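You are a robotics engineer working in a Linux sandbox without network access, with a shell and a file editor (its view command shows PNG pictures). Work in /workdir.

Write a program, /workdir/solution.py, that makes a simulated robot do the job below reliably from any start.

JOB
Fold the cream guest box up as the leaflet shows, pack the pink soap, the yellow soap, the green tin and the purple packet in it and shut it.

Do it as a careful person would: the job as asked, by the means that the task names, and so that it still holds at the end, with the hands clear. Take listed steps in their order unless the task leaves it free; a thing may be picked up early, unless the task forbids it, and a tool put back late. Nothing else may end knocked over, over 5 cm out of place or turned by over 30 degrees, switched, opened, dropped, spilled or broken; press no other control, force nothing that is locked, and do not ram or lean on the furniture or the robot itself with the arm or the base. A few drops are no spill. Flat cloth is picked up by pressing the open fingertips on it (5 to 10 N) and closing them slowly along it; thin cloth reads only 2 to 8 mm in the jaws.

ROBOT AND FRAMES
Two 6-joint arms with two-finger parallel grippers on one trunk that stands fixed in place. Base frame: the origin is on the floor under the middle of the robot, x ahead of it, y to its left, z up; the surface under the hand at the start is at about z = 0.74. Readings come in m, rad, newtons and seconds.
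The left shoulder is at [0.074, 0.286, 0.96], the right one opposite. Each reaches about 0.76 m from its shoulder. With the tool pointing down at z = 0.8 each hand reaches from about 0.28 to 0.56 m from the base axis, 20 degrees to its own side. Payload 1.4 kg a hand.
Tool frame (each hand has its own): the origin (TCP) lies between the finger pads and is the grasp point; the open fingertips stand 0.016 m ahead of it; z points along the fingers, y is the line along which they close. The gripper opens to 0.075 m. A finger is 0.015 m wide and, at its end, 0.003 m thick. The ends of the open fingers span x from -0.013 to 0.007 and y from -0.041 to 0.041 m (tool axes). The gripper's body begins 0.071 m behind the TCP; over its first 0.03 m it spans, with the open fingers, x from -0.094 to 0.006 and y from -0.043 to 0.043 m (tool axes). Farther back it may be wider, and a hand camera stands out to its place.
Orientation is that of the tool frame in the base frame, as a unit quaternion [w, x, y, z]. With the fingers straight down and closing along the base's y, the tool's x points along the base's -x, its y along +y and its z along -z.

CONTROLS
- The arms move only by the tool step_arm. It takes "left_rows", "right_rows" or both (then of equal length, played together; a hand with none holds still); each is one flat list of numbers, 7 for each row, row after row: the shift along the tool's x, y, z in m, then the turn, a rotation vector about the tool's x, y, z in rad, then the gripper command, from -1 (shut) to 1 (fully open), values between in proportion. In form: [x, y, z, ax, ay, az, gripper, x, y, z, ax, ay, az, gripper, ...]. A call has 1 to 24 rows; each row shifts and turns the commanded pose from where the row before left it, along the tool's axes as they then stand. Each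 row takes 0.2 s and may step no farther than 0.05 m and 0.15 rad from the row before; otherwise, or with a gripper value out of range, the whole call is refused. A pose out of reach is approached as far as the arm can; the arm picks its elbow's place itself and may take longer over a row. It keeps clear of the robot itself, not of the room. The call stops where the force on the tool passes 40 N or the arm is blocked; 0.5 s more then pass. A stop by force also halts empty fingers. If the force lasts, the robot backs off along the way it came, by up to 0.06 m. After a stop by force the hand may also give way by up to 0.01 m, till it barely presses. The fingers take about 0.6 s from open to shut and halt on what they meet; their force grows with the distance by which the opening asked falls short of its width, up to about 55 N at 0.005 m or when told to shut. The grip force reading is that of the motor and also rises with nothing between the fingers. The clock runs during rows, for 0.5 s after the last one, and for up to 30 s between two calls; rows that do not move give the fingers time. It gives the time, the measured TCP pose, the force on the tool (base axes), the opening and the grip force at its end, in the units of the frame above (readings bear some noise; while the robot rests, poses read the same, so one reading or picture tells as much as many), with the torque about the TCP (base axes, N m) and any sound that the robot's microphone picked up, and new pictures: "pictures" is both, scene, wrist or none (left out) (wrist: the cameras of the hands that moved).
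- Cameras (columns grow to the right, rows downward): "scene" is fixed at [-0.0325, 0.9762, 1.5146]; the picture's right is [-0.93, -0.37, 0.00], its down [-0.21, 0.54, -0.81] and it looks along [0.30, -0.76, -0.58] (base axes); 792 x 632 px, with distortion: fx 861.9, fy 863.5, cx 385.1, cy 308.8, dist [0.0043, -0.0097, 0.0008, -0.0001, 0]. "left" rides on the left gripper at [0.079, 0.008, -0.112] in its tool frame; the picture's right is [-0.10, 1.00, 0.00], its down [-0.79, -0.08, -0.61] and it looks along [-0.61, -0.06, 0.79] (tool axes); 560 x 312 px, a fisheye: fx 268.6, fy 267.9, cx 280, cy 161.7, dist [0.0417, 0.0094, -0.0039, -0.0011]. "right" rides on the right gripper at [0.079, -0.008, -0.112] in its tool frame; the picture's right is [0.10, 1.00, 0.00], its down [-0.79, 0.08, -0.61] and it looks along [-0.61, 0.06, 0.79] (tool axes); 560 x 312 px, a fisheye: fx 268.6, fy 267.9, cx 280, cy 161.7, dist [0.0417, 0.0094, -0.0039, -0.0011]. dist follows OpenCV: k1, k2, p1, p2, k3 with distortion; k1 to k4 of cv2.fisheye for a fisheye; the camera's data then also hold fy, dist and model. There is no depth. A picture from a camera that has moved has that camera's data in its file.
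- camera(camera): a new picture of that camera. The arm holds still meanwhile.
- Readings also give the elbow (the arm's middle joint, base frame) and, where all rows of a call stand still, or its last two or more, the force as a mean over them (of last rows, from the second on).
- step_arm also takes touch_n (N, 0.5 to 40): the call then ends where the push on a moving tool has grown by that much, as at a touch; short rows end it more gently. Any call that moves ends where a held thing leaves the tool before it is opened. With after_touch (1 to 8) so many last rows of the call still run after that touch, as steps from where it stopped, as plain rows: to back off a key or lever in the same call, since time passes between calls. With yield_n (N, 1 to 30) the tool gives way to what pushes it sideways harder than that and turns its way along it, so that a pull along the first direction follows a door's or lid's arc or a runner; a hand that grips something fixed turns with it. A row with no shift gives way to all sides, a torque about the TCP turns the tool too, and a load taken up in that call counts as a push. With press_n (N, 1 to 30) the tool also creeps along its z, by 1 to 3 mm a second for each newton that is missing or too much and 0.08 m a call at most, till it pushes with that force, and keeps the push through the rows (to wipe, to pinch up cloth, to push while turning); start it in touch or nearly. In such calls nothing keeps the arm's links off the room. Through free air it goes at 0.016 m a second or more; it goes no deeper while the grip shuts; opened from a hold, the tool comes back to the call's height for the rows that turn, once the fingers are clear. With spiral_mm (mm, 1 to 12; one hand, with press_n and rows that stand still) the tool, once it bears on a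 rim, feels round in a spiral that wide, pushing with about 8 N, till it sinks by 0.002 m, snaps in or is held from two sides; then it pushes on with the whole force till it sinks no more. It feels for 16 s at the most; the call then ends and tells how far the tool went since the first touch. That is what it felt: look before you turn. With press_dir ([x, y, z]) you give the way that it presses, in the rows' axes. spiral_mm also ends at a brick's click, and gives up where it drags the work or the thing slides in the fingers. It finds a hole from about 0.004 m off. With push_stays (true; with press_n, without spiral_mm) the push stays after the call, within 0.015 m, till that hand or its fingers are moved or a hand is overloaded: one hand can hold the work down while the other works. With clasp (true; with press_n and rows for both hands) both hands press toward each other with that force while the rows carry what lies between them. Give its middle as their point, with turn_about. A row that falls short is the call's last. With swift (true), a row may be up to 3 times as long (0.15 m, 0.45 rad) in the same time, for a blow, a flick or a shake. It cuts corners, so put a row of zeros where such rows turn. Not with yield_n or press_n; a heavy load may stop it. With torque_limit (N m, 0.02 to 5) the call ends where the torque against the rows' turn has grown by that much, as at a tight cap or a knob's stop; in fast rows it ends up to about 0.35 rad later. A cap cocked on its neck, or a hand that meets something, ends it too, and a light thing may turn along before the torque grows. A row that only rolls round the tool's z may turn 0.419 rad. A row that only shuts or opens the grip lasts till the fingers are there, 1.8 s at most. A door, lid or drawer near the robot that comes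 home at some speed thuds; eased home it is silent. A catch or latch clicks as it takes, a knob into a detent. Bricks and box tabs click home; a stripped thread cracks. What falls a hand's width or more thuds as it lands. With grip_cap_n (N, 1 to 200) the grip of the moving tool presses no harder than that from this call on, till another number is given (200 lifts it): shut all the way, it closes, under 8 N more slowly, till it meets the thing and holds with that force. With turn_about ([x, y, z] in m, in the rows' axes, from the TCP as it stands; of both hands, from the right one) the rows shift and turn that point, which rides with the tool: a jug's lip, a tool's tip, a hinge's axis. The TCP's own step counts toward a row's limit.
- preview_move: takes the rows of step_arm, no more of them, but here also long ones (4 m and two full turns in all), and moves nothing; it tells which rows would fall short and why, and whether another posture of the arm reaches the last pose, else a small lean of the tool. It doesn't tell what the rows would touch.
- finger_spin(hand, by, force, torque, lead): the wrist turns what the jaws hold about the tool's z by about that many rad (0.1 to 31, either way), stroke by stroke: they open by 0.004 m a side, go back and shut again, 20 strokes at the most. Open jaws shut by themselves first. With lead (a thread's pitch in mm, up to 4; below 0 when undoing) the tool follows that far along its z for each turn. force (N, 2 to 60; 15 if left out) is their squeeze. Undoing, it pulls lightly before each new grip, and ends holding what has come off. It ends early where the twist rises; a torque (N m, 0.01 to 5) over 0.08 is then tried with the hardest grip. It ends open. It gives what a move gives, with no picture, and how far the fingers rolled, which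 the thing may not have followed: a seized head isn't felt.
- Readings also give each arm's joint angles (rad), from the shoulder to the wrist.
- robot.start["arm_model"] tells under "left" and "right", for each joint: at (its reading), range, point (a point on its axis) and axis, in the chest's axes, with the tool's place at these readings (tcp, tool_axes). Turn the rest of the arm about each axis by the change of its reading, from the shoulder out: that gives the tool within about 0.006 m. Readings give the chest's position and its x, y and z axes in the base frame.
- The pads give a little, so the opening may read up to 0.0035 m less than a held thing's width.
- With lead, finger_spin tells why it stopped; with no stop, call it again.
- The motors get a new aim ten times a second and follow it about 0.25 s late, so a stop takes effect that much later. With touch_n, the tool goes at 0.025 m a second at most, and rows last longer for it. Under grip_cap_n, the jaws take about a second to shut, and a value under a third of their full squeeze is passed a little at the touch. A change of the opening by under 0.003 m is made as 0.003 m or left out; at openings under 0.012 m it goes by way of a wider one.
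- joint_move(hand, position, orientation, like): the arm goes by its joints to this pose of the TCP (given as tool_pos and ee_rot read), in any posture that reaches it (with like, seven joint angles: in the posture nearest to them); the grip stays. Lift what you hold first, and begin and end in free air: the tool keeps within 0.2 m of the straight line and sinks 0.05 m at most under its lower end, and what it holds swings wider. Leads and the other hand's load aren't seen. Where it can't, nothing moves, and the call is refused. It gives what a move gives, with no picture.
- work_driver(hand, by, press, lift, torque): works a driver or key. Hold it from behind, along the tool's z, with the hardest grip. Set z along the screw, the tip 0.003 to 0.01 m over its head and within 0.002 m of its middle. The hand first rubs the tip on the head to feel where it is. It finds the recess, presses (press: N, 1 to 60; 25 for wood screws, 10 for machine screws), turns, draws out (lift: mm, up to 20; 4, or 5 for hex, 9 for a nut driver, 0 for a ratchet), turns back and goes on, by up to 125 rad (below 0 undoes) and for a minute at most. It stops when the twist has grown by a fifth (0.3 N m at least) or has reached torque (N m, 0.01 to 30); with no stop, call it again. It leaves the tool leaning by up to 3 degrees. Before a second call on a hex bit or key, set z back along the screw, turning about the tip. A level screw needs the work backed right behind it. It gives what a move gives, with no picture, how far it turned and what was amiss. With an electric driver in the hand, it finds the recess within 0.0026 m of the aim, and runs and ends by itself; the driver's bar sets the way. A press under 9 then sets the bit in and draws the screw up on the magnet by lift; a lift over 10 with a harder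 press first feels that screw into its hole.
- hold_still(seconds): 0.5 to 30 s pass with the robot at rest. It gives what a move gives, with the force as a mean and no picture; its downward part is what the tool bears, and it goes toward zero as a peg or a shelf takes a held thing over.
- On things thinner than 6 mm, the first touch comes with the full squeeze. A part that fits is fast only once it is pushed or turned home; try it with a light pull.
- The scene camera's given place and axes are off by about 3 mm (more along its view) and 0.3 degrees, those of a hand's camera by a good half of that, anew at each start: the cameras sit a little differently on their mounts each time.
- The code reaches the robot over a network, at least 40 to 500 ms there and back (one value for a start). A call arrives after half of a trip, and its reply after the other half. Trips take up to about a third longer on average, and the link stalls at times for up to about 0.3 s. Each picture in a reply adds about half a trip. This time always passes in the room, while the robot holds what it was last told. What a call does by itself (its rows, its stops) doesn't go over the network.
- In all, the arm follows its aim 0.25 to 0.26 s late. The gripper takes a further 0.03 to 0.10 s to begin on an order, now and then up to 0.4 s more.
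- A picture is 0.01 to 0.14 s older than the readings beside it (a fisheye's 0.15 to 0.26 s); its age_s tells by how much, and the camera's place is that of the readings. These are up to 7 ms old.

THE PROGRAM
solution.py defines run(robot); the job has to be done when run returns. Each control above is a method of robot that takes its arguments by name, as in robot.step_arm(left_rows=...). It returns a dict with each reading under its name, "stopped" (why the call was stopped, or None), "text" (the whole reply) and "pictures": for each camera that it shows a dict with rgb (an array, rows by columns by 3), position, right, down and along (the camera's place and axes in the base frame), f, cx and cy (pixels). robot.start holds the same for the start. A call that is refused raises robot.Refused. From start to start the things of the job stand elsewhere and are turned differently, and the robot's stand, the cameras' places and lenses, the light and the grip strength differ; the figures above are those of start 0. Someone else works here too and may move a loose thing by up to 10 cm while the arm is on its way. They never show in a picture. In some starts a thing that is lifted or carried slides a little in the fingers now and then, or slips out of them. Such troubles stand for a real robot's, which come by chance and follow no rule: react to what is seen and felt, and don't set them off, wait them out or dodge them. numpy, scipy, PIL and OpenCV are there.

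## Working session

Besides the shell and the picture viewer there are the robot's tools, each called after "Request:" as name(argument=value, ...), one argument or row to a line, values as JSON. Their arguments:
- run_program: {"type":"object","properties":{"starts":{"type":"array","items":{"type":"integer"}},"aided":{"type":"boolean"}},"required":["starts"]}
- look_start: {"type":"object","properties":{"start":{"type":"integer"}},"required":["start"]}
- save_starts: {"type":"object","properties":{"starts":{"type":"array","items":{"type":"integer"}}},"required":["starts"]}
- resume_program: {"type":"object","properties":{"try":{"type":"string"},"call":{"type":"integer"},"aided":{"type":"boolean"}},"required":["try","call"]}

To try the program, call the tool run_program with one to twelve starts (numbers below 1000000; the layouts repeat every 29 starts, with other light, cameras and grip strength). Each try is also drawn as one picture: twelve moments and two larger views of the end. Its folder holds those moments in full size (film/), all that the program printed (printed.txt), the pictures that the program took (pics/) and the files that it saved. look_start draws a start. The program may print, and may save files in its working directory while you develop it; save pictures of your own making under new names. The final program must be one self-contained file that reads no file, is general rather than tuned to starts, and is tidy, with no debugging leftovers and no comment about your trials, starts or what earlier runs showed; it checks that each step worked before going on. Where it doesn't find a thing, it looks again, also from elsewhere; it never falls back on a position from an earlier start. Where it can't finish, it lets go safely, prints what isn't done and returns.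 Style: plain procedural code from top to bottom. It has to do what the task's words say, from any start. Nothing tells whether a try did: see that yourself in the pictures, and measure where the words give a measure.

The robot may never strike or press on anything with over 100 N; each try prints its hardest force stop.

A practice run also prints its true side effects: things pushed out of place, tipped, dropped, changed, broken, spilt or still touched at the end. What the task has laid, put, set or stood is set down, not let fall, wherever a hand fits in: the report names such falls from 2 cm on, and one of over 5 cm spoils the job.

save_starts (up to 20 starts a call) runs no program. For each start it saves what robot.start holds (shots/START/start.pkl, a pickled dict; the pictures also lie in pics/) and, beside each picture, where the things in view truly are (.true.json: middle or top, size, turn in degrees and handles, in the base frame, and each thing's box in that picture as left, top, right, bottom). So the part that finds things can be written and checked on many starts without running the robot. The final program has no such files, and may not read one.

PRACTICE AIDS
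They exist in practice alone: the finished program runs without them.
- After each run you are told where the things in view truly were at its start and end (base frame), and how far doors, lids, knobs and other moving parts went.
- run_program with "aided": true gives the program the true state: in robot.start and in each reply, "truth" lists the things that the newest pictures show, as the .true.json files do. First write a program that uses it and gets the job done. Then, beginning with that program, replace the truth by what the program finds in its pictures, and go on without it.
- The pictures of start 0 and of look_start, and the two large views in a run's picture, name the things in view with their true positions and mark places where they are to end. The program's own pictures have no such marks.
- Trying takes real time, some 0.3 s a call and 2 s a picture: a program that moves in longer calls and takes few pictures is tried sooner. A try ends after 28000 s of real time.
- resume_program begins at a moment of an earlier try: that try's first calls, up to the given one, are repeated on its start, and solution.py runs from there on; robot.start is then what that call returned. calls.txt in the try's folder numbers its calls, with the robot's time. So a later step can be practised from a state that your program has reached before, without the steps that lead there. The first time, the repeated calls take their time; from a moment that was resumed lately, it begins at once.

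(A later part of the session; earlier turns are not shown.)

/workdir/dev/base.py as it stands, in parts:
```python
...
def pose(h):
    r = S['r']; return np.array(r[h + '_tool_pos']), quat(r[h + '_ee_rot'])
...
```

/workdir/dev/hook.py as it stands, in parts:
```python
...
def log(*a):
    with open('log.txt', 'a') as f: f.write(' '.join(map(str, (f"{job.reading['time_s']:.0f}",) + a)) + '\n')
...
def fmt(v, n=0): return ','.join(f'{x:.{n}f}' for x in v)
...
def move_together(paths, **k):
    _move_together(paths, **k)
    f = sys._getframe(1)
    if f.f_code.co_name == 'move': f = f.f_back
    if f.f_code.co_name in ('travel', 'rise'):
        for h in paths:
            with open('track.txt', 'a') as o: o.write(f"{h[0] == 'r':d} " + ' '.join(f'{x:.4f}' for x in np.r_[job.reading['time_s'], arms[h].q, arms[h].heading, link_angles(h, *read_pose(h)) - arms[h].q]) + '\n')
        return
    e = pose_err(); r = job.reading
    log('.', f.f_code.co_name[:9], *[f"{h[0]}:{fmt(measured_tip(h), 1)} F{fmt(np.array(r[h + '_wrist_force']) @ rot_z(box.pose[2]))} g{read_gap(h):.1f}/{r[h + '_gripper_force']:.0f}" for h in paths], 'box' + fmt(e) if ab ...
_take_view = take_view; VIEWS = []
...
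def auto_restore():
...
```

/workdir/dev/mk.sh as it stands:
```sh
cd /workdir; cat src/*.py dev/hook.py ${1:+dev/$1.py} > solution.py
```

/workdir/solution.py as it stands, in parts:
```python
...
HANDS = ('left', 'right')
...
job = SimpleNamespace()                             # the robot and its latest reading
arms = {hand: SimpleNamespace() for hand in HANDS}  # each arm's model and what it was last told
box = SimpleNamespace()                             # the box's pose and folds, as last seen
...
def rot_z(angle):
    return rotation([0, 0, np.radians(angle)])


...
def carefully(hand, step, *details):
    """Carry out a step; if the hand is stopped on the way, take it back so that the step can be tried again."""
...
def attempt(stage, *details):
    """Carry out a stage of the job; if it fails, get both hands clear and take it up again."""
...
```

```bash
cd /workdir && sed -n '1,100p' src/70_fold.py | sed -n '80,100p'; sed -n '/^def pin(/,/^def drag/p' src/*.py; sed -n '/^def drag/,/^def [a-z_]*(/p' src/*.py; grep -n "pin('" src/*.py; cat dev/lk3.py; ls dev/x*.py | tail -5
```

```text
FRONT_X = -10       # where the right hand works on the front, between the tabs
FRONT_VIEW = (-45, -126, 125), attitude(43, 30, 223)
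LOCKED_FRONT = {'front wall': 89.0, 'wall top': 88.0, 'inner wall': 91.0}
FRONT_STATES = [LOCKED_FRONT] + [{'front wall': float(wall), 'wall top': min(0.9 * rest, 26 + 0.2 * rest),
                                  'inner wall': max(0.1 * rest, 0.8 * rest - 26)}
                                 for wall in range(0, 58, 3) for rest in range(wall // 3, 70 + wall, 4)]


def from_front(lean, pitch=20):
    """The right hand's attitude for work on the front: it leans toward -y and toward the robot."""
    return rot_x(lean) @ rot_y(-pitch) @ attitude(0)


def on_inner_wall(wall, top, inner, radius, off=0):
    """A point of the inner wall for these folds of front wall, wall top and inner wall."""
    total = wall + top + inner
    y, z = ([66.5, HALF] + 39.1 * cos_sin(wall) + 6.8 * cos_sin(wall + top) + radius * cos_sin(total)
            + off * cos_sin(total - 90))
    return np.array([0, -y, z])


def pin(hand, p, R, force):
    """Hold the box down with the shut fingers."""
    arms[hand].finger = 0
    rise(hand, 70)
    travel(hand, np.add(p, [0, 0, 65]), R, 0)
    move(hand, to(np.add(p, [0, 0, 10])), speed=25)
    move(hand, to(p), to(push=(0, 0, -3)), to(push=(0, 0, -force)), speed=5)
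    arms[hand].pinning = p, R, force


def unpin(hand):
    """Fingertips that have dug into the card may cling to it: work them free, and see that the box stays."""
    def edges_in_place():
        in_sight, found = refine_box([take_view(hand)], box.pose, box.folds, {}, (5, 3, 2))[2:]
        return found / (in_sight + 1)

    arms[hand].pinning = None
    before, height = edges_in_place(), aimed_tip(hand)[0][2]
    move(hand, to(gap=14, push=(0, 0, -3)), WAIT, WAIT, WAIT)
    rise(hand, height + 14)
    for _ in range(3):
        move(hand, to(gap=0), WAIT, WAIT, to(gap=16), WAIT, WAIT)
        rise(hand, height + 34)
        if edges_in_place() > 0.6 * before:
            break
    rise(hand, height + 67)


def pinch_up(flap):
    """Lift a flat flap a little: press one fingertip behind its hinge, squeeze its edge with the other, roll."""
    def level(gap, roll=0):
        return leaning(flap, np.degrees(2.3 / gap) + roll)

    def pressing(force):
        return -1.2 * flap.direction - [0, 0, force]

    arms['left'].finger = -flap.outer_finger
    gap, spot = flap.length + 4.5, beside(flap, -4.5)
    roll = free_lean(flap, spot, -34, box.pose)
    travel('left', beside(flap, -9.5, 62), level(gap + 10), gap + 10)
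    move('left', to(beside(flap, -9.5, 11)), speed=25)
    move('left', to(beside(flap, -9.5)), to(push=(0, 0, -4)), WAIT, to(beside(flap, -6.5), level(gap + 4), gap + 4),
         to(spot, level(gap), gap, pressing(4)), WAIT, WAIT, to(push=pressing(26)), WAIT, speed=4)
    move('left', to(gap=gap - 4), WAIT, WAIT)
    move('left', to(R=level(gap, roll - 3), push=pressing(24)), turn=4)
    move('left', to(R=level(gap, roll + 17)))
    move('left', to(gap=gap + 8), WAIT, to(push=NO_PUSH), to(beside(flap, -4.5, 30)))


def felt_weight(hand):
    """The upward force on a hand."""
    return job.reading[hand + '_wrist_force'][2]


def feel_table(hand, spot):
    """Lower a fingertip onto the table; tell at what height it meets it."""
    for height in np.arange(1.5, -7, -2):
        move(hand, to(np.r_[spot[:2], height]), WAIT, speed=1.2)
        if felt_weight(hand) > 3.5:
            break
    return measured_tip(hand)[2] + 0.12 * max(0, felt_weight(hand))


def scoop(hand, flap, fold, lean, R, berth=8):
    """Slip the outer finger under a flap's raised edge and grip its faces; tell how far from the hinge."""
    def under(clear, height):
        return beside(flap, edge[0] + (height - edge[1]) * np.tan(np.radians(lean)) + clear, table + height)

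    def shut(lifted):
        outward, height = flap.length * cos_sin(lifted) - bite * cos_sin(90 - lean)
        return to(beside(flap, outward, table + HALF + height), gap=0)

    arms[hand].finger = flap.outer_finger
    edge = flap.length * cos_sin(fold) + HALF * cos_sin(fold - 90) + [0, HALF]
    bite = np.clip((edge[1] - 1) / cos_sin(lean)[0], 4, 14)
    low, table = max(1, edge[1] - bite * cos_sin(lean)[0]), 0
    touching = 3 + max(8, bite / np.tan(np.radians(max(32, fold + lean))))
    travel(hand, under(berth, edge[1] + 30), R, berth + max(18, touching + 6))
    move(hand, to(under(berth, low + 8)), speed=20)
    if low < 6 and from_box(under(berth + 2, 0), box.pose)[0] > room.near_edge:
        table = feel_table(hand, under(berth + 2, 0))
    for height in low + np.array([1.5, 3, 4.5]):
        move(hand, to(under(berth, height)), WAIT, speed=5)
        lag = np.clip(table + height - measured_tip(hand)[2], -4, 2)
        move(hand, to(under(-3, height) + [0, 0, lag]), WAIT, speed=5)
        if felt_weight(hand) < 6:
            break
    lag = np.clip(table + low - measured_tip(hand)[2], -5, 0)
    move(hand, to(aimed_tip(hand)[0] - lag * R[:, 2]), WAIT)
    closing = [point for gap in np.linspace(arms[hand].gap, touching, 4)[1:] for point in (to(gap=gap), WAIT)]
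    move(hand, *closing, shut((2 * fold + 90 - lean) / 3), WAIT, shut(90 - lean), WAIT, WAIT)
    check_grip(hand, flap.name)
    return flap.length - bite


def check_grip(hand, name):
    if not 0.6 < read_gap(hand) < 9:
        raise InterruptedError(f'the {name} is not between the fingers')


def turn_up(flap, berth):
    """Take a slightly raised flap by its faces and turn it past upright."""
    def held(fold, force=0):
        return to(on_flap(flap, fold, radius), leaning(flap, 90 - fold), 0, (0, 0, -force))

    arms['left'].finger = flap.outer_finger
    lean = free_lean(flap, beside(flap, flap.length + 14, 25), 36, box.pose)
    beyond = -free_lean(flap, beside(flap, -15, 25), -20, box.pose)
    radius = scoop('left', flap, box.folds[flap.name], lean, leaning(flap, lean), berth)
    move('left', *[held(fold, fold / 150) for fold in np.linspace(90 - lean, 90 + beyond, 9)[1:]], WAIT)
    move('left', held(90 + 0.6 * beyond), held(90 + 0.3 * beyond), held(90), to(beside(flap, 27, radius), gap=36),
         WAIT, to(beside(flap, 27, 58)))


def stand_up(flap):
    """Raise a flap, in steps, till it stays about half way up."""
    if box.folds[flap.name] > 38:
        return
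    least = 12      # from this fold on, a finger gets under the edge
    most, mishaps = 0 if box.folds[flap.name] == 0 else 34, 0
    for _ in range(16):
        look_at_flap(flap, 0, most, mishaps)
        fold = box.folds[flap.name]
        if min(fold, most) > 38:
            return
        check_pin()
        if fold < least:
            carefully('left', pinch_up, flap)
            least, most = 12, 34
        elif carefully('left', turn_up, flap, (9, 12, 17)[mishaps % 3]):
            most = 72
        else:
            least, most, mishaps = min(least + 8, 28), 56, mishaps + 1
    raise RuntimeError(f'the {flap.name} did not come up')


def grip_upright(flap):
    """Grip a standing flap from above, so that it ends upright."""
    fold, radius = box.folds[flap.name], flap.length - 13
    arms['left'].finger = 0
    if fold < 65:
        lean = free_lean(flap, beside(flap, flap.length + 5, 45), 65 - fold, box.pose)
        radius = scoop('left', flap, fold, lean, leaning(flap, lean))
        move('left', to(on_flap(flap, 90, radius), leaning(flap, 0)))
        arms['left'].finger = 0
    else:
        overhang = flap.length * cos_sin(fold)[0]
        travel('left', beside(flap, overhang / 2, 62), leaning(flap, 0), abs(overhang) + 26)
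        move('left', WAIT, to(beside(flap, overhang / 2, radius)), to(on_flap(flap, 90, radius), gap=8), WAIT,
             to(gap=0), WAIT, WAIT, WAIT, speed=12)
    check_grip('left', flap.name)


def overbend(flap, stages):
    """Roll a standing flap inward in the grip, press it on down with the outer finger and let the crease set."""
    def stage(fold, share, gap, force, dip):
        along, down = force * cos_sin(dip)
        return to(on_flap(flap, fold, radius, HALF), leaning(flap, share * (inward if share < 0 else outward)), gap,
                  -along * flap.direction - [0, 0, down])

    grip_upright(flap)
    radius = min(flap.length - 7.5, measured_tip('left')[2] - HALF)
    arms['left'].finger = flap.outer_finger
    inward = -free_lean(flap, beside(flap, -15, 22), -35, box.pose)
    outward = free_lean(flap, beside(flap, -25, 15), 16, box.pose)
    move('left', *[stage(90 + s * inward, -s, 0, 3, 35 + s * inward) for s in np.linspace(0, 1, 4)], WAIT)
    move('left', stage(90 + inward, -1, 0, 6.5, inward + 4), *[stage(*row) for row in stages[:-2]])
    if np.linalg.norm(measured_tip('left') - flap.hinge) < 0.45 * radius:
        raise InterruptedError(f'the finger slipped down the {flap.name}')
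    move('left', *[stage(*row) for row in stages[-2:]], WAIT)
    hold_still(14)
    move('left', stage(135, stages[-1][1], 24, 4, 58), stage(115, 0, 24, 1.5, 40), stage(93, 0, 24, 0, 0),
         to(beside(flap, 11, radius)), to(beside(flap, 11, 60)))


def ease_back(flap):
    """Bend a flap that stays too far in a little outward again."""
    radius = flap.length - 14
    grip_upright(flap)
    move('left', to(on_flap(flap, 76, radius), leaning(flap, free_lean(flap, beside(flap, 6, radius), 14, box.pose))),
         WAIT, WAIT, to(on_flap(flap, 88, radius), leaning(flap, 0)), to(gap=24), WAIT, to(beside(flap, 0, 60)))


def set_upright(flap):
    """Crease a standing flap till it stays upright by itself."""
    def seen_upright(viewpoint, leeway):
        look_at_flap(flap, 10, 120 if tries else 76, viewpoint)
        return UPRIGHT[0] - leeway / 2 <= box.folds[flap.name] <= UPRIGHT[1] + leeway

    creased = mishaps = 0
    for tries in range(8):
        if seen_upright(mishaps, tries) and seen_upright(mishaps + 1, tries + 8):
            return
        fold = box.folds[flap.name]
        check_pin()
        top, share, gap, force, dip = SIDE_STAGES[-1]
        harder = (top + 3 * creased, share, gap, force * (1 + 0.12 * creased), dip)
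        if fold > UPRIGHT[1]:
            mishaps += not carefully('left', ease_back, flap)
        elif fold < 30:
            stand_up(flap)
        elif carefully('left', overbend, flap, SIDE_STAGES[:-1] + [harder]):
            creased += 1
        else:
            mishaps += 1
    raise RuntimeError(f'the {flap.name} does not stay upright')


# ---------------------------------------------------------------------------------- placing the blank

CELL = 4
CELL_X, CELL_Y = np.arange(100, 800, CELL), np.arange(-480, 600, CELL)
CELLS = np.array([[(x, y, 0) for y in CELL_Y] for x in CELL_X])
EASIEST_PLACE = np.array([370.0, 145, 0])   # where both arms reach all folds best
RIM_POINTS = SAMPLES.point[RIM][::3]


def survey_table():
    """Map the table's near edge and the outlines of all that lies or stands round the blank."""
    busy, seen = np.zeros((2, *CELLS.shape[:2]), bool)
    for hand, y in (('left', 230), ('right', -110)):
        for x, lean in ((290, 8), (370, -32)):
            travel_over(hand, (x, y, 190), attitude(0, lean, 0), 0)
            view = take_view(hand)
            index = pixel_index(view, project(view, CELLS))
            hidden = cv2.dilate(view['hidden'].astype(np.uint8), np.ones((11, 11)))[index] > 0
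            covered = ~hidden & (np.linalg.norm(CELLS - view['p'], axis=-1) < 620)
            busy |= covered & (cv2.dilate(view['edges'].max(0), np.ones((3, 3)))[index] > 0.72)
            seen |= covered
        step_aside(hand)
    card = cv2.dilate((panel_at(into_box(CELLS, box.pose)) >= 0).astype(np.uint8), np.ones((7, 7))) > 0
    _, labels, stats, _ = cv2.connectedComponentsWithStats((busy & ~card).astype(np.uint8))
    busy = (labels > 0) & (stats[labels, cv2.CC_STAT_AREA] > 25)
    strip = (CELL_Y > 0) & (CELL_Y < 420)
    line = busy[:, strip].sum(1) > 0.6 * (seen & ~card)[:, strip].sum(1) + 3
    room.near_edge = CELL_X[line & (CELL_X < box.pose[0] - 60)].max(initial=150)
    busy[CELL_X < room.near_edge + 14] = False
    room.clearance = CELL * cv2.distanceTransform((~busy).astype(np.uint8), cv2.DIST_L2, 5)
    behind = busy & (CELLS[..., 0] > box.pose[0] + 100) & (CELLS[..., 1] > 60)
    room.far_side = minimum_filter1d(np.where(behind, CELLS[..., 0], CELL_X[-1]).min(0), 17)


def crowding(pose, wanted, raised=0):
    """By how much the blank at this pose, but for a raised side, is nearer to other things than wanted."""
    cells = (from_box(RIM_POINTS[RIM_POINTS[:, 0] * raised < 114], pose) - CELLS[0, 0])[:, :2] / CELL
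    short = np.maximum(wanted - map_coordinates(room.clearance, cells.T, order=1, mode='nearest'), 0)
    return short.max() + 5 * short.mean()


def poses_between(start, goal, count):
    """Poses on the way from start to goal; the blank's middle goes straight."""
    for s in np.linspace(0, 1, count):
        yaw = start[2] + s * wrapped(goal[2] - start[2])
        origin = (1 - s) * from_box(MIDDLE, start) + s * from_box(MIDDLE, goal) - rot_z(yaw) @ MIDDLE
        yield np.r_[origin[:2], yaw]


def choose_work_place():
    def cost(pose):
        overhang = max(0, room.near_edge + 88 - pose[0])
        return np.linalg.norm(pose - EASIEST_PLACE) + 5 * (overhang + crowding(pose, 28))

    places = [EASIEST_PLACE + [x, y, 0] for x in range(-20, 46, 5) for y in range(0, 51, 5)]
    room.work_place = room.folding_place = min(places, key=cost)


def choose_first_side():
    """The side to raise first, and where the flat blank has to lie for that; it can only be shifted."""
    options = []
    for x in np.r_[box.pose[0], 330:541:15]:
        for y in np.r_[box.pose[1], 90:331:20]:
            pose = np.array([x, y, box.pose[2]])
            shift = np.linalg.norm(pose - box.pose)
            flat = [crowding(step, 14) for step in poses_between(box.pose, pose, 5)][1:]
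            for sign in SIDE:
                raised = [crowding(step, 14, sign) for step in poses_between(pose, room.work_place, 13)]
                overhang = max(0, room.near_edge + 10 - from_box((126 * sign, 0, 0), pose)[0])
                cost = (3 * max(flat + raised) + crowding(pose, 28) + overhang + 6 * (shift > 0) + 0.02 * shift
                        + 0.03 * np.linalg.norm((pose - room.work_place)[:2]))
                options += [(cost + 2 * (heading > 0), pose, side_flap(sign, heading)) for heading in (-90, 90)]
    best = np.inf, None, None
    for cost, pose, flap in sorted(options, key=lambda option: option[0]):
        if cost >= best[0]:
            break
        arms['left'].finger = -flap.outer_finger
        if can_hold('left', beside(flap, 15, 95), leaning(flap, 0), pose):
            cost += 4 * (38 + free_lean(flap, beside(flap, -4.5), -38, pose))
            arms['left'].finger = flap.outer_finger
            cost += 26 - free_lean(flap, beside(flap, flap.length + 14, 25), 26, pose)
            best = min(best, (cost, pose, flap), key=lambda option: option[0])
    if best[1] is None:
        raise RuntimeError('neither side of the blank is within reach')
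    return best[1:]


def drag(hand, goal):
def drag(hand, goal):
    """Shift the box under the fingertips that pin it, which hold on the card better than the table does."""
    p, start = aimed_tip(hand)[0], measured_tip(hand)
    shift = np.r_[(goal - box.pose)[:2], 0] @ rot_z(box.pose[2])
    move(hand, to(push=2.5 * unit(shift) - [0, 0, 8]), to(p + shift), WAIT, speed=12)
    catch_up(hand, 5)
    box.pose = np.r_[from_box(measured_tip(hand) - start, box.pose)[:2], box.pose[2]]
    move(hand, to(p, push=(0, 0, -6)))
    unpin(hand)


def drag_blank(goal):
src/65_place.py:108:    pin('left', into_box(spot, box.pose) + [0, 0, CARD], attitude(bearing, lean, bearing + 180), 8)
src/70_fold.py:227:    pin('left', (-24, 24, CARD), attitude(0, 27, 90), 24)
src/70_fold.py:236:            unpin('left')
src/70_fold.py:266:        pin('right', (10 if yaw else -3, 5, CARD), attitude(-25 - yaw, 38, -110 - yaw), 18)
import sys,glob,re
for f in sorted(sum([glob.glob(f'/workdir/runs/{r}*/log.txt') for r in sys.argv[1:]],[])):
    S={'FW':0,'WT':0,'IW':0}; out=[]
    for l in open(f):
        w=l.split()
        if w[1].startswith('LOOK') or w[1] in('MARK','END'):
            if out: print(f.split('/')[-2].replace('start',''),*out); out=[]
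            continue
        if w[1]=='.':
            for k,v in re.findall(r'\b(FW|WT|IW)=(-?\d+)',l): S[k]=int(v)
            if w[2] in('slide_tab','press_wal') and 'CLICK' not in out[:-1]:
                out+=[('P' if w[2][0]=='p' else '')+f"{S['WT']}/{S['IW']}z{float(w[3].split(',')[2]):.0f}g{float(w[5][1:].split('/')[0]):.0f}/{w[5].split('/')[1]}F{w[4].split(',')[2]}"]
        if 'click' in l and 'CLICK' not in out: out+=['CLICK']
        if out and 'force on the tool' in l and 'PRINT' not in l: out+=['STOP']
dev/x4.py
dev/x5.py
dev/x6.py
dev/x7.py
dev/x8.py
```

```bash
cd /workdir && cat dev/x8.py; head -3 runs/089_start257/calls.txt; for r in 089_start257 089_start255 089_start263 086_start236 088_start245 088_start243; do echo == $r; grep -n -B14 -A2 "joint_move" runs/$r/calls.txt | awk -F'[-:]' '{print $2}' | awk '{printf "%s:%s%s ", $1, $2, substr($4,1,1)} END {print ""}' | cut -c1-1500; cat runs/$r/printed.txt | grep force | cut -c1-90; done
```

```text
def main():
    name = auto_restore()
    if not hasattr(room, 'folding_place'): room.folding_place = room.work_place
    if name == 'fold_front': attempt(fold_front)
    if SINK:
        pin_base(); look_at_flap(LID_FLAP, 0, 50); pinch_up(LID_FLAP); look_at_flap(LID_FLAP, 0, 50)
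        r = scoop('left', LID_FLAP, box.folds['lid flap'], 36, leaning(LID_FLAP, 36), 9)
        move('left', *[{**holding_lid_flap(w, w + 8, 46 - w, r), **to(push=lid_push(w - 25, 2))} for w in np.linspace(0, SINK, 5)], WAIT, speed=15)
        let_go('left'); rise('left', 195); look_at_lid('lid flap', -8, 50); fold_back_wall()
SINK = 46
1 0.1 s camera
2 6.0 s step_arm
3 9.8 s step_arm
== 089_start257
429:753.4c 430:753.6c 431:754.0c 432:760.4s 433:761.2s 434:764.9s 435:766.3s 436:767.1s 437:768.0s 438:769.2s 439:771.0s 440:772.3s 441:774.0s 442:775.5s 443:776.4j 444:777.2j 445:778.0s 446:779.2s : 470:826.8s 471:828.1s 472:829.5s 473:832.3s 474:834.3s 475:836.6s 476:836.7c 477:836.9c 478:837.2c 479:843.4s 480:846.2s 481:850.2s 482:851.9s 483:853.5s 484:854.9j 485:856.2j 486:857.1s 487:858.5s 488:859.4j 489:860.2j 490:861.1s 491:862.3s : 517:912.3s 518:913.7s 519:916.5s 520:918.6s 521:920.8s 522:920.9c 523:921.1c 524:921.5c 525:927.4s 526:930.2s 527:934.7s 528:936.4s 529:938.1s 530:939.2s 531:940.6j 532:941.4j 533:944.5s 534:945.6s 535:946.5j 536:948.7s 537:948.8c 538:949.0c 539:949.4c 540:955.8s 541:958.7s 542:963.2s 543:964.8s 544:966.6s 545:967.8s 546:969.0s 547:970.4j 548:971.3j 549:972.3s 550:973.5s : 575:1022.6s 576:1024.0s 577:1026.8s 578:1028.9s 579:1031.2s 580:1031.3c 581:1031.5c 582:1031.9c 583:1038.7s 584:1041.5s 585:1045.6s 586:1047.2s 587:1048.5s 588:1049.7s 589:1051.1j 590:1052.5j 591:1053.5s 592:1055.3s 593:1056.2j 594:1057.0j 595:1057.9s 596:1059.2s : 621:1108.0s 622:1109.4s 623:1112.3s 624:1114.3s 625:1116.5s 626:1116.6c 627:1116.9c 628:1117.2c 629:1124.1s 630:1126.9s 631:1131.0s 632:1132.6s 633:1134.5s 634:1136.0s 635:1137.0j 636:1137.8j 637:1138.6s 638:1140.3s 639:1141.2j 640:1142.0j 641:1142.8s 642:1144.1s : 666:1192.7s 667:1193.9s 668:1195.3s 669:1198.2s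 670:1200.2s 671:1202.5s 672:1202.6c 673:1202.8c 674:1203.2c 675:1209.7s 676:1212.5s 677:1216.6s 678:
lock_front was stopped: stopped in row 3 (left hand): the force on the tool passed its lim
== 089_start255
340:625.9c 341:626.4c 342:633.1s 343:634.0s 344:637.7s 345:639.3s 346:640.2s 347:641.1s 348:642.2s 349:644.0s 350:645.3s 351:646.6s 352:648.0s 353:649.8s 354:650.8j 355:651.8j 356:652.7s 357:654.6s : 368:677.5s 369:679.4s 370:681.7s 371:684.2s 372:685.8s 373:687.7s 374:690.0s 375:692.5s 376:694.0s 377:696.0s 378:698.3s 379:700.9s 380:702.4s 381:703.6s 382:704.6j 383:705.5j 384:708.2s 385:709.4s 386:711.7s 387:711.9c 388:712.3c 389:712.8c 390:719.1s 391:722.0s 392:726.2s 393:728.0s 394:729.3s 395:730.3j 396:731.2j 397:732.3s 398:734.1s : 424:786.2s 425:787.6s 426:789.1s 427:792.0s 428:794.1s 429:796.5s 430:796.7c 431:797.0c 432:797.6c 433:804.4s 434:807.3s 435:811.5s 436:813.2s 437:814.7s 438:815.7j 439:816.6j 440:817.5s 441:818.8s 442:820.3s 443:821.3j 444:822.3j 445:823.4s 446:824.7s : 597:1138.4s 598:1140.0s 599:1142.7s 600:1146.6s 601:1149.0s 602:1150.1s 603:1150.3c 604:1150.7c 605:1151.2c 606:1154.0s 607:1157.2s 608:1161.3s 609:1162.6s 610:1165.5s 611:1166.4j 612:1171.2s 613:1171.4c 
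lock_front was stopped: stopped in row 3 (left hand): the force on the tool passed its lim
== 089_start263
307:653.9c 308:656.3c 309:659.1s 310:660.6s 311:663.2s 312:664.6s 313:665.1c 314:666.9s 315:668.2s 316:671.6s 317:673.4s 318:673.8c 319:674.5c 320:675.3c 321:677.7j 322:679.5s 323:681.1s : 357:750.2c 358:751.0c 359:751.8c 360:758.5s 361:759.8s 362:763.6s 363:765.9s 364:767.7s 365:769.6s 366:771.2s 367:773.3s 368:774.9s 369:777.1s 370:779.0s 371:780.2j 372:781.4j 373:782.6s 374:784.2s 375:786.4s 376:789.0s 377:790.9s 378:792.2j 379:793.3j 380:796.3s 381:796.7c : 414:858.0c 415:861.9s 416:863.3s 417:866.1s 418:867.8s 419:869.3s 420:870.8s 421:872.6s 422:874.0s 423:877.1s 424:882.8s 425:891.7h 426:896.5s 427:897.9s 428:899.1j 429:900.9s 430:901.3c : 479:1021.9s 480:1023.8s 481:1026.8s 482:1029.7s 483:1032.3s 484:1033.7s 485:1034.2c 486:1035.0c 487:1035.8c 488:1039.0s 489:1042.4s 490:1046.6s 491:1048.2s 492:1051.4s 493:1052.5j 494:1056.7s 495:1057.2c : 516:1123.3s 517:1125.2s 518:1128.2s 519:1132.5s 520:1135.0s 521:1136.5s 522:1136.9c 523:1137.6c 524:1138.4c 525:1147.3s 526:1150.8s 527:1155.1s 528:1156.6s 529:1159.9s 530:1161.0j 531:1166.1s 532:1166.5c : 539:1203.7h 540:1208.3s 541:1212.6s 542:1213.1c 543:1213.8c 544:1214.6c 545:1217.7c 546:1220.7s 547:1222.3s 548:1224.9s 549:1226.3s 550:1226.7c 551:1228.3s 552:1229.8s 553:1231.0j 554:1235.3s 555:1239.5s : 667:1475.5s 668:1477.5s 669:1479.0s 670:1481.6s 671:1482.0c 672:1484.3s 673:1484.8c 674:1485.6c 675:1489.5s 676:1490.0c 677:1492.8s 678:1493.3c 679:1496.5s 680:1497.0c 681:1499.3j 682:1502.7s 683:1503.1c 
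lock_front was stopped: stopped in row 5 (right hand): the force on the tool passed its li
== 086_start236
1:0.1c 2:6.1s 3:8.4s 4:8.6c 5:9.8j 6:11.3s 7:11.5c 8:15.7s 9:15.9c 10:18.7s 11:18.9c 12:23.9s 13:26.3s 14:26.5c 15:27.6j 16:31.5s 17:31.7c : 55:88.5c 56:92.7s 57:92.9c 58:95.5s 59:95.7c 60:97.5s 61:97.7c 62:100.4s 63:100.6c 64:104.2s 65:104.5c 66:105.8s 67:108.3s 68:108.5c 69:109.8j 70:112.1s 71:112.2c : 362:653.6s 363:655.9s 364:656.1c 365:656.4c 366:656.9c 367:662.8s 368:663.7s 369:667.4s 370:669.0s 371:670.6s 372:672.0s 373:673.0s 374:674.9s 375:677.0s 376:678.0j 377:678.9j 378:679.8s 379:681.6s 380:683.2s 381:684.2j 382:685.1j 383:686.0s 384:687.3s 385:689.3s 386:691.6s 387:692.8s 388:693.7j 389:694.6j 390:697.4s 391:697.6c : 491:889.9s 492:893.8s 493:896.7s 494:899.2s 495:901.6s 496:902.7s 497:902.9c 498:903.2c 499:903.7c 500:906.2s 501:909.4s 502:913.3s 503:914.6s 504:917.5s 505:918.4j 506:922.4s 507:922.6c : 531:983.8s 532:987.5s 533:990.3s 534:994.2s 535:996.6s 536:997.7s 537:997.9c 538:998.2c 539:998.7c 540:1001.4s 541:1004.5s 542:1008.4s 543:1009.7s 544:1012.7s 545:1013.6j 546:1018.3s 547:1018.5c : 619:1178.1s 620:1180.0s 621:1183.7s 622:1185.0s 623:1189.3s 624:1189.5c 625:1189.9c 626:1190.3c 627:1192.9s 628:1194.0s 629:1196.1s 630:1197.8s 631:1199.5s 632:1200.8s 633:1201.8j 634:1204.1s 635:1204.3c : 646:1218.7s 647:1222.4s 648:1223.7s 649:1227.7s 650:1227.9c 651:1228.2c 652:1228.7c 653:1231.2s 654:1233.4s 655:1235.1s 656:1236.8s 657:1238.0s 658:1240.3s 659:1240.5c 660:1241.7j 661:1243.3s 662:1243.5c : 669:1251.5c 670:1253.0s 671:1255.0s 672:1258.7s 673:1260.0s 674:
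lock_front was stopped: stopped in row 2 (right hand): the force on the tool passed its li
== 088_start245
331:570.4s 332:570.6c 333:570.8c 334:571.1c 335:577.0s 336:578.2s 337:580.7s 338:581.9s 339:583.2s 340:584.4s 341:585.6s 342:587.1s 343:588.1s 344:590.1s 345:591.0j 346:591.9j 347:594.5s 348:595.5s : 527:941.7s 528:943.2s 529:945.9s 530:949.8s 531:952.1s 532:953.1s 533:953.2c 534:953.5c 535:953.8c 536:956.3s 537:959.4s 538:963.4s 539:964.7s 540:967.5s 541:968.3j 542:973.0s 543:973.3c : 659:1191.4s 660:1191.6c 661:1193.2s 662:1193.3c 663:1195.8s 664:1195.9c 665:1197.3s 666:1198.4s 667:1199.4s 668:1200.4s 669:1202.4s 670:1206.0s 671:1207.2s 672:1208.2s 673:1209.0j 674:1209.9j 675:1213.5s 676:1216.5s : 720:1280.3c 721:1280.6c 722:1283.0s 723:1284.1s 724:1285.1s 725:1286.2s 726:1288.2s 727:1290.1s 728:1291.7s 729:1292.9s 730:1295.1s 731:1295.2c 732:1297.7s 733:1297.8c 734:1299.6j 735:1302.6s 736:1304.6s 
raise_front was stopped: stopped in row 7 (left hand): the force on the tool passed its li
== 088_start243
55:96.2c 56:99.0s 57:99.3c 58:103.7s 59:104.0c 60:106.8s 61:107.0c 62:109.0s 63:109.2c 64:112.3s 65:112.5c 66:114.0s 67:116.5s 68:116.8c 69:118.2j 70:121.1s 71:121.4c : 386:750.4s 387:752.0s 388:754.7s 389:754.9c 390:755.5c 391:756.1c 392:762.5s 393:763.5s 394:767.2s 395:768.8s 396:770.7s 397:772.4s 398:774.5s 399:776.1s 400:777.3j 401:778.3j 402:779.4s 403:780.8s 404:782.6s 405:783.6j 406:784.8j 407:785.7s 408:787.2s : 471:909.2s 472:911.8s 473:913.3s 474:914.7s 475:916.0s 476:917.5s 477:919.1s 478:920.7s 479:921.9s 480:925.0s 481:930.4s 482:939.2h 483:943.9s 484:945.1s 485:946.1j 486:947.8s 487:948.1c : 536:1060.8s 537:1062.5s 538:1065.6s 539:1068.2s 540:1070.7s 541:1072.0s 542:1072.3c 543:1072.7c 544:1073.3c 545:1076.1s 546:1079.3s 547:1083.6s 548:1085.0s 549:1088.2s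 550:1089.2j 551:1093.3s 552:1093.6c : 569:1145.3c 570:1146.7s 571:1148.0s 572:1152.0s 573:1155.9s 574:1157.5s 575:1160.3s 576:1164.4s 577:1166.8s 578:1168.0s 579:1168.3c 580:1168.8c 581:1169.4c 582:1172.2s 583:1173.2j 584:1176.5s 585:1180.5s 586:1182.0s 587:1185.0s 588:1186.0j 589:1190.8s 590:1191.2c : 633:1315.2h 634:1318.8s 635:1321.2s 636:1321.5c 637:1322.0c 638:1322.5c 639:1327.7s 640:1330.5s 641:1332.0s 642:1333.3s 643:1334.6s 644:1335.8s 645:1336.1c 646:1337.5s 647:1338.5j 648:1339.6j 649:1342.8s 650:1345.6s : 697:1424.6s 698:1425.9s 699:1429.8s 700:1430.1c 701:1430.6c 702:1431.3c 703:1433.9s 704:1436.2s 705:1438.0s 706:1439.9s 707:1441.2s 708:1443.6s 709:1443.9c 710:1444.5c 711:1445.9j 712:1448.4s 713:1
draw_box_nearer is begun again: stopped in row 2 (right hand): the force on the tool passe
```

```bash
cd /workdir && f=$(ls -d runs/08[1-7]*/log.txt | tail -1); echo $f; awk '/MARK fold_front/,/MARK fold_back/' $f | cut -c1-150; grep -h -c "" runs/08[1-7]*/log.txt | tr '\n' ' '; ls -d runs/08[1-7]*/log.txt | tr '\n' ' '
```

```text
runs/087_start232/log.txt
613 MARK fold_front call 316
619 . unpin r:68.9,-134.0,10.7 F1,-0,5 g13.4/0  
623 . unpin r:66.3,-139.6,16.6 F-0,-0,0 g16.0/0  
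632 LOOK24 373,147,1 e-0.8,0.6,0.0 700/0.75/59  WT=1(0)
638 . pinch_up l:-15.4,-95.6,10.5 F3,-3,-1 g59.7/0  
642 . pinch_up l:-15.0,-99.9,5.4 F-1,2,28 g50.2/2  
644 . pinch_up l:-15.0,-99.4,4.9 F1,-3,27 g49.3/17  
647 . pinch_up l:-16.0,-98.6,4.7 F1,-1,26 g46.6/2  WT=30 IW=14
648 . pinch_up l:-14.9,-100.8,5.4 F-1,-0,27 g48.3/11  WT=16 IW=4
651 . pinch_up l:-14.8,-99.0,28.8 F3,-2,-1 g58.5/0  WT=11 IW=1
654 LOOK25 373,146,1 e-0.9,0.8,0.0 699/0.75/53  WT=11(11)
661 . pin l:-25.2,24.9,11.1 F-0,0,1 g0.0/38  
664 . pin l:-24.2,24.7,3.7 F-1,-1,25 g0.0/38  
666 LOOK26 373,147,1 e-0.3,0.2,0.1 671/0.70/68  FW=-1(0) WT=12 IW=4(1)
675 . scoop r:1.0,-157.5,8.8 F-3,-1,2 g26.5/0  
677 . feel_tabl r:1.2,-150.9,3.1 F-1,-2,2 g26.5/0  
678 . feel_tabl r:1.2,-150.8,3.0 F-2,-1,2 g26.4/0  
680 . feel_tabl r:1.3,-150.6,3.0 F-3,-2,4 g26.4/0  
681 . scoop r:-0.3,-151.3,5.5 F0,0,-0 g26.5/0  
683 . scoop r:-0.4,-144.9,3.4 F-1,-1,1 g26.5/0  
684 . scoop r:-0.4,-144.9,3.4 F0,-2,0 g26.5/0  
686 . scoop r:-0.7,-130.8,29.4 F-2,-3,1 g2.0/55  FW=6 WT=28 IW=16
688 . raise_fro r:-2.5,-117.8,37.7 F-0,-6,3 g2.0/55  WT=51 IW=17
691 . raise_fro r:-1.6,-101.4,40.1 F-1,-3,0 g2.0/55  WT=79
694 . raise_fro r:-3.7,-84.7,70.3 F-0,-6,-2 g2.0/55  FW=62 WT=29 IW=0
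695 . raise_fro r:-0.8,-100.8,59.2 F3,3,0 g2.0/55  FW=36 WT=47 IW=7
697 . raise_fro r:-1.3,-99.8,89.0 F3,4,0 g20.1/0  FW=29 WT=39 IW=6
699 LOOK27 372,147,1 e0.0,0.0,0.0 747/0.70/54  FW=28(29) WT=33(39) IW=15(6)
699 MARK lock_front call 366
708 . push_fron r:-12.0,-123.6,51.9 F1,-1,1 g41.7/0  
712 . push_fron r:-9.3,-39.7,38.1 F-0,-0,5 g44.9/2  LS=90 RS=89 lfe=93 rfe=92 FW=88 WT=91 IW=16
714 . press_inn r:-8.8,-43.2,31.5 F-2,-1,7 g42.0/2  RS=90 lfe=91 rfe=91 WT=98 IW=23
715 . press_inn r:-7.8,-46.9,26.2 F0,1,7 g39.3/1  IW=39
717 . press_inn r:-9.2,-49.5,14.4 F1,2,4 g35.5/2  IW=58
719 . lock_fron r:-15.1,-54.4,4.4 F1,3,2 g32.6/0  WT=96 IW=49
721 . lock_fron r:-15.6,-55.7,4.0 F-1,-0,3 g25.7/5  IW=57
723 . lock_fron r:-15.8,-58.3,4.8 F-2,-2,5 g20.1/11  WT=86 IW=77
723    !! s ['stopped in row 3 (right hand): the held thing left the tool']
728 . lock_fron r:-15.5,-62.0,5.1 F-0,-0,2 g14.5/0 box0,2,0 LS=88 RS=88 FW=89 WT=70 IW=106
729 . slide_tab r:-12.2,-61.0,14.4 F-0,-0,-1 g14.5/0 box0,2,0 
731 . slide_tab r:-11.4,-62.8,15.1 F0,0,-1 g8.8/20 box0,2,0 IW=110
731    !! s ['heard: click, click']
734 . slide_tab r:-11.2,-64.7,14.9 F-1,1,23 g9.0/21 box0,2,0 WT=80 IW=100
736 . slide_tab r:-13.6,-64.6,4.7 F-3,-3,1 g14.1/0 box0,2,0 
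738 . lock_fron r:-13.0,-63.9,5.5 F0,-0,0 g24.1/0 box0,2,0 IW=99
739 . lock_fron r:-11.3,-61.5,61.5 F3,4,-1 g24.1/0 box0,2,0 
744 . press_wal r:-11.2,-60.7,45.9 F-0,0,18 g0.0/42 box0,2,0 WT=83 IW=96
746 . press_wal r:-9.9,-63.8,84.6 F3,4,0 g0.0/42 box0,2,0 WT=85 IW=94
750 . unpin l:-24.4,17.6,6.7 F-0,0,6 g13.8/0  
754 . unpin l:-22.3,22.2,17.7 F-1,-0,-0 g16.0/0  
760 LOOK28 374,149,1 e-0.4,0.0,-0.1 620/0.78/99 
760 MARK fold_back_wall call 400
371 431 371 372 401 392 354 395 370 369 361 353 81 92 96 88 368 runs/081_start170/log.txt runs/081_start178/log.txt runs/081_start180/log.txt runs/081_start184/log.txt runs/081_start187/log.txt runs/081_start189/log.txt runs/081_start190/log.txt runs/081_start208/log.txt runs/081_start217/log.txt runs/081_start221/log.txt runs/081_start227/log.txt runs/081_start229/log.txt runs/082_start189/log.txt runs/083_start189/log.txt runs/084_start187/log.txt runs/085_start178/log.txt runs/087_start232/log.txt 
```

```bash
cd /workdir && cat > dev/x9.py <<'E'
def fold_back_wall(): raise ValueError('practice ends here')
def main():
    name = auto_restore()
    if name == 'lock_front':
        carefully('right', lock_front)
        if job.clicks: return
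    attempt(fold_front)
_take_reading = take_reading
def take_reading(reply):
    _take_reading(reply)
    if 'force on the tool' in reply['text']: log('   STOP', reply['text'].replace('\n', ' | ')[:900])
_move_together2 = move_together
E
python3 - <<'E'
s=open('/workdir/dev/hook.py').read()
s=s.replace("""for h in paths], 'box'""","""for h in paths], *[f"pin{fmt(np.array(r[h + '_wrist_force']) @ rot_z(box.pose[2]))}" for h in HANDS if h not in paths and arms[h].pinning], 'box'""")
open('/workdir/dev/hook.py','w').write(s)
E
sed -i '$d' dev/x9.py; sh dev/mk.sh x9
```

```text
(no output)
```

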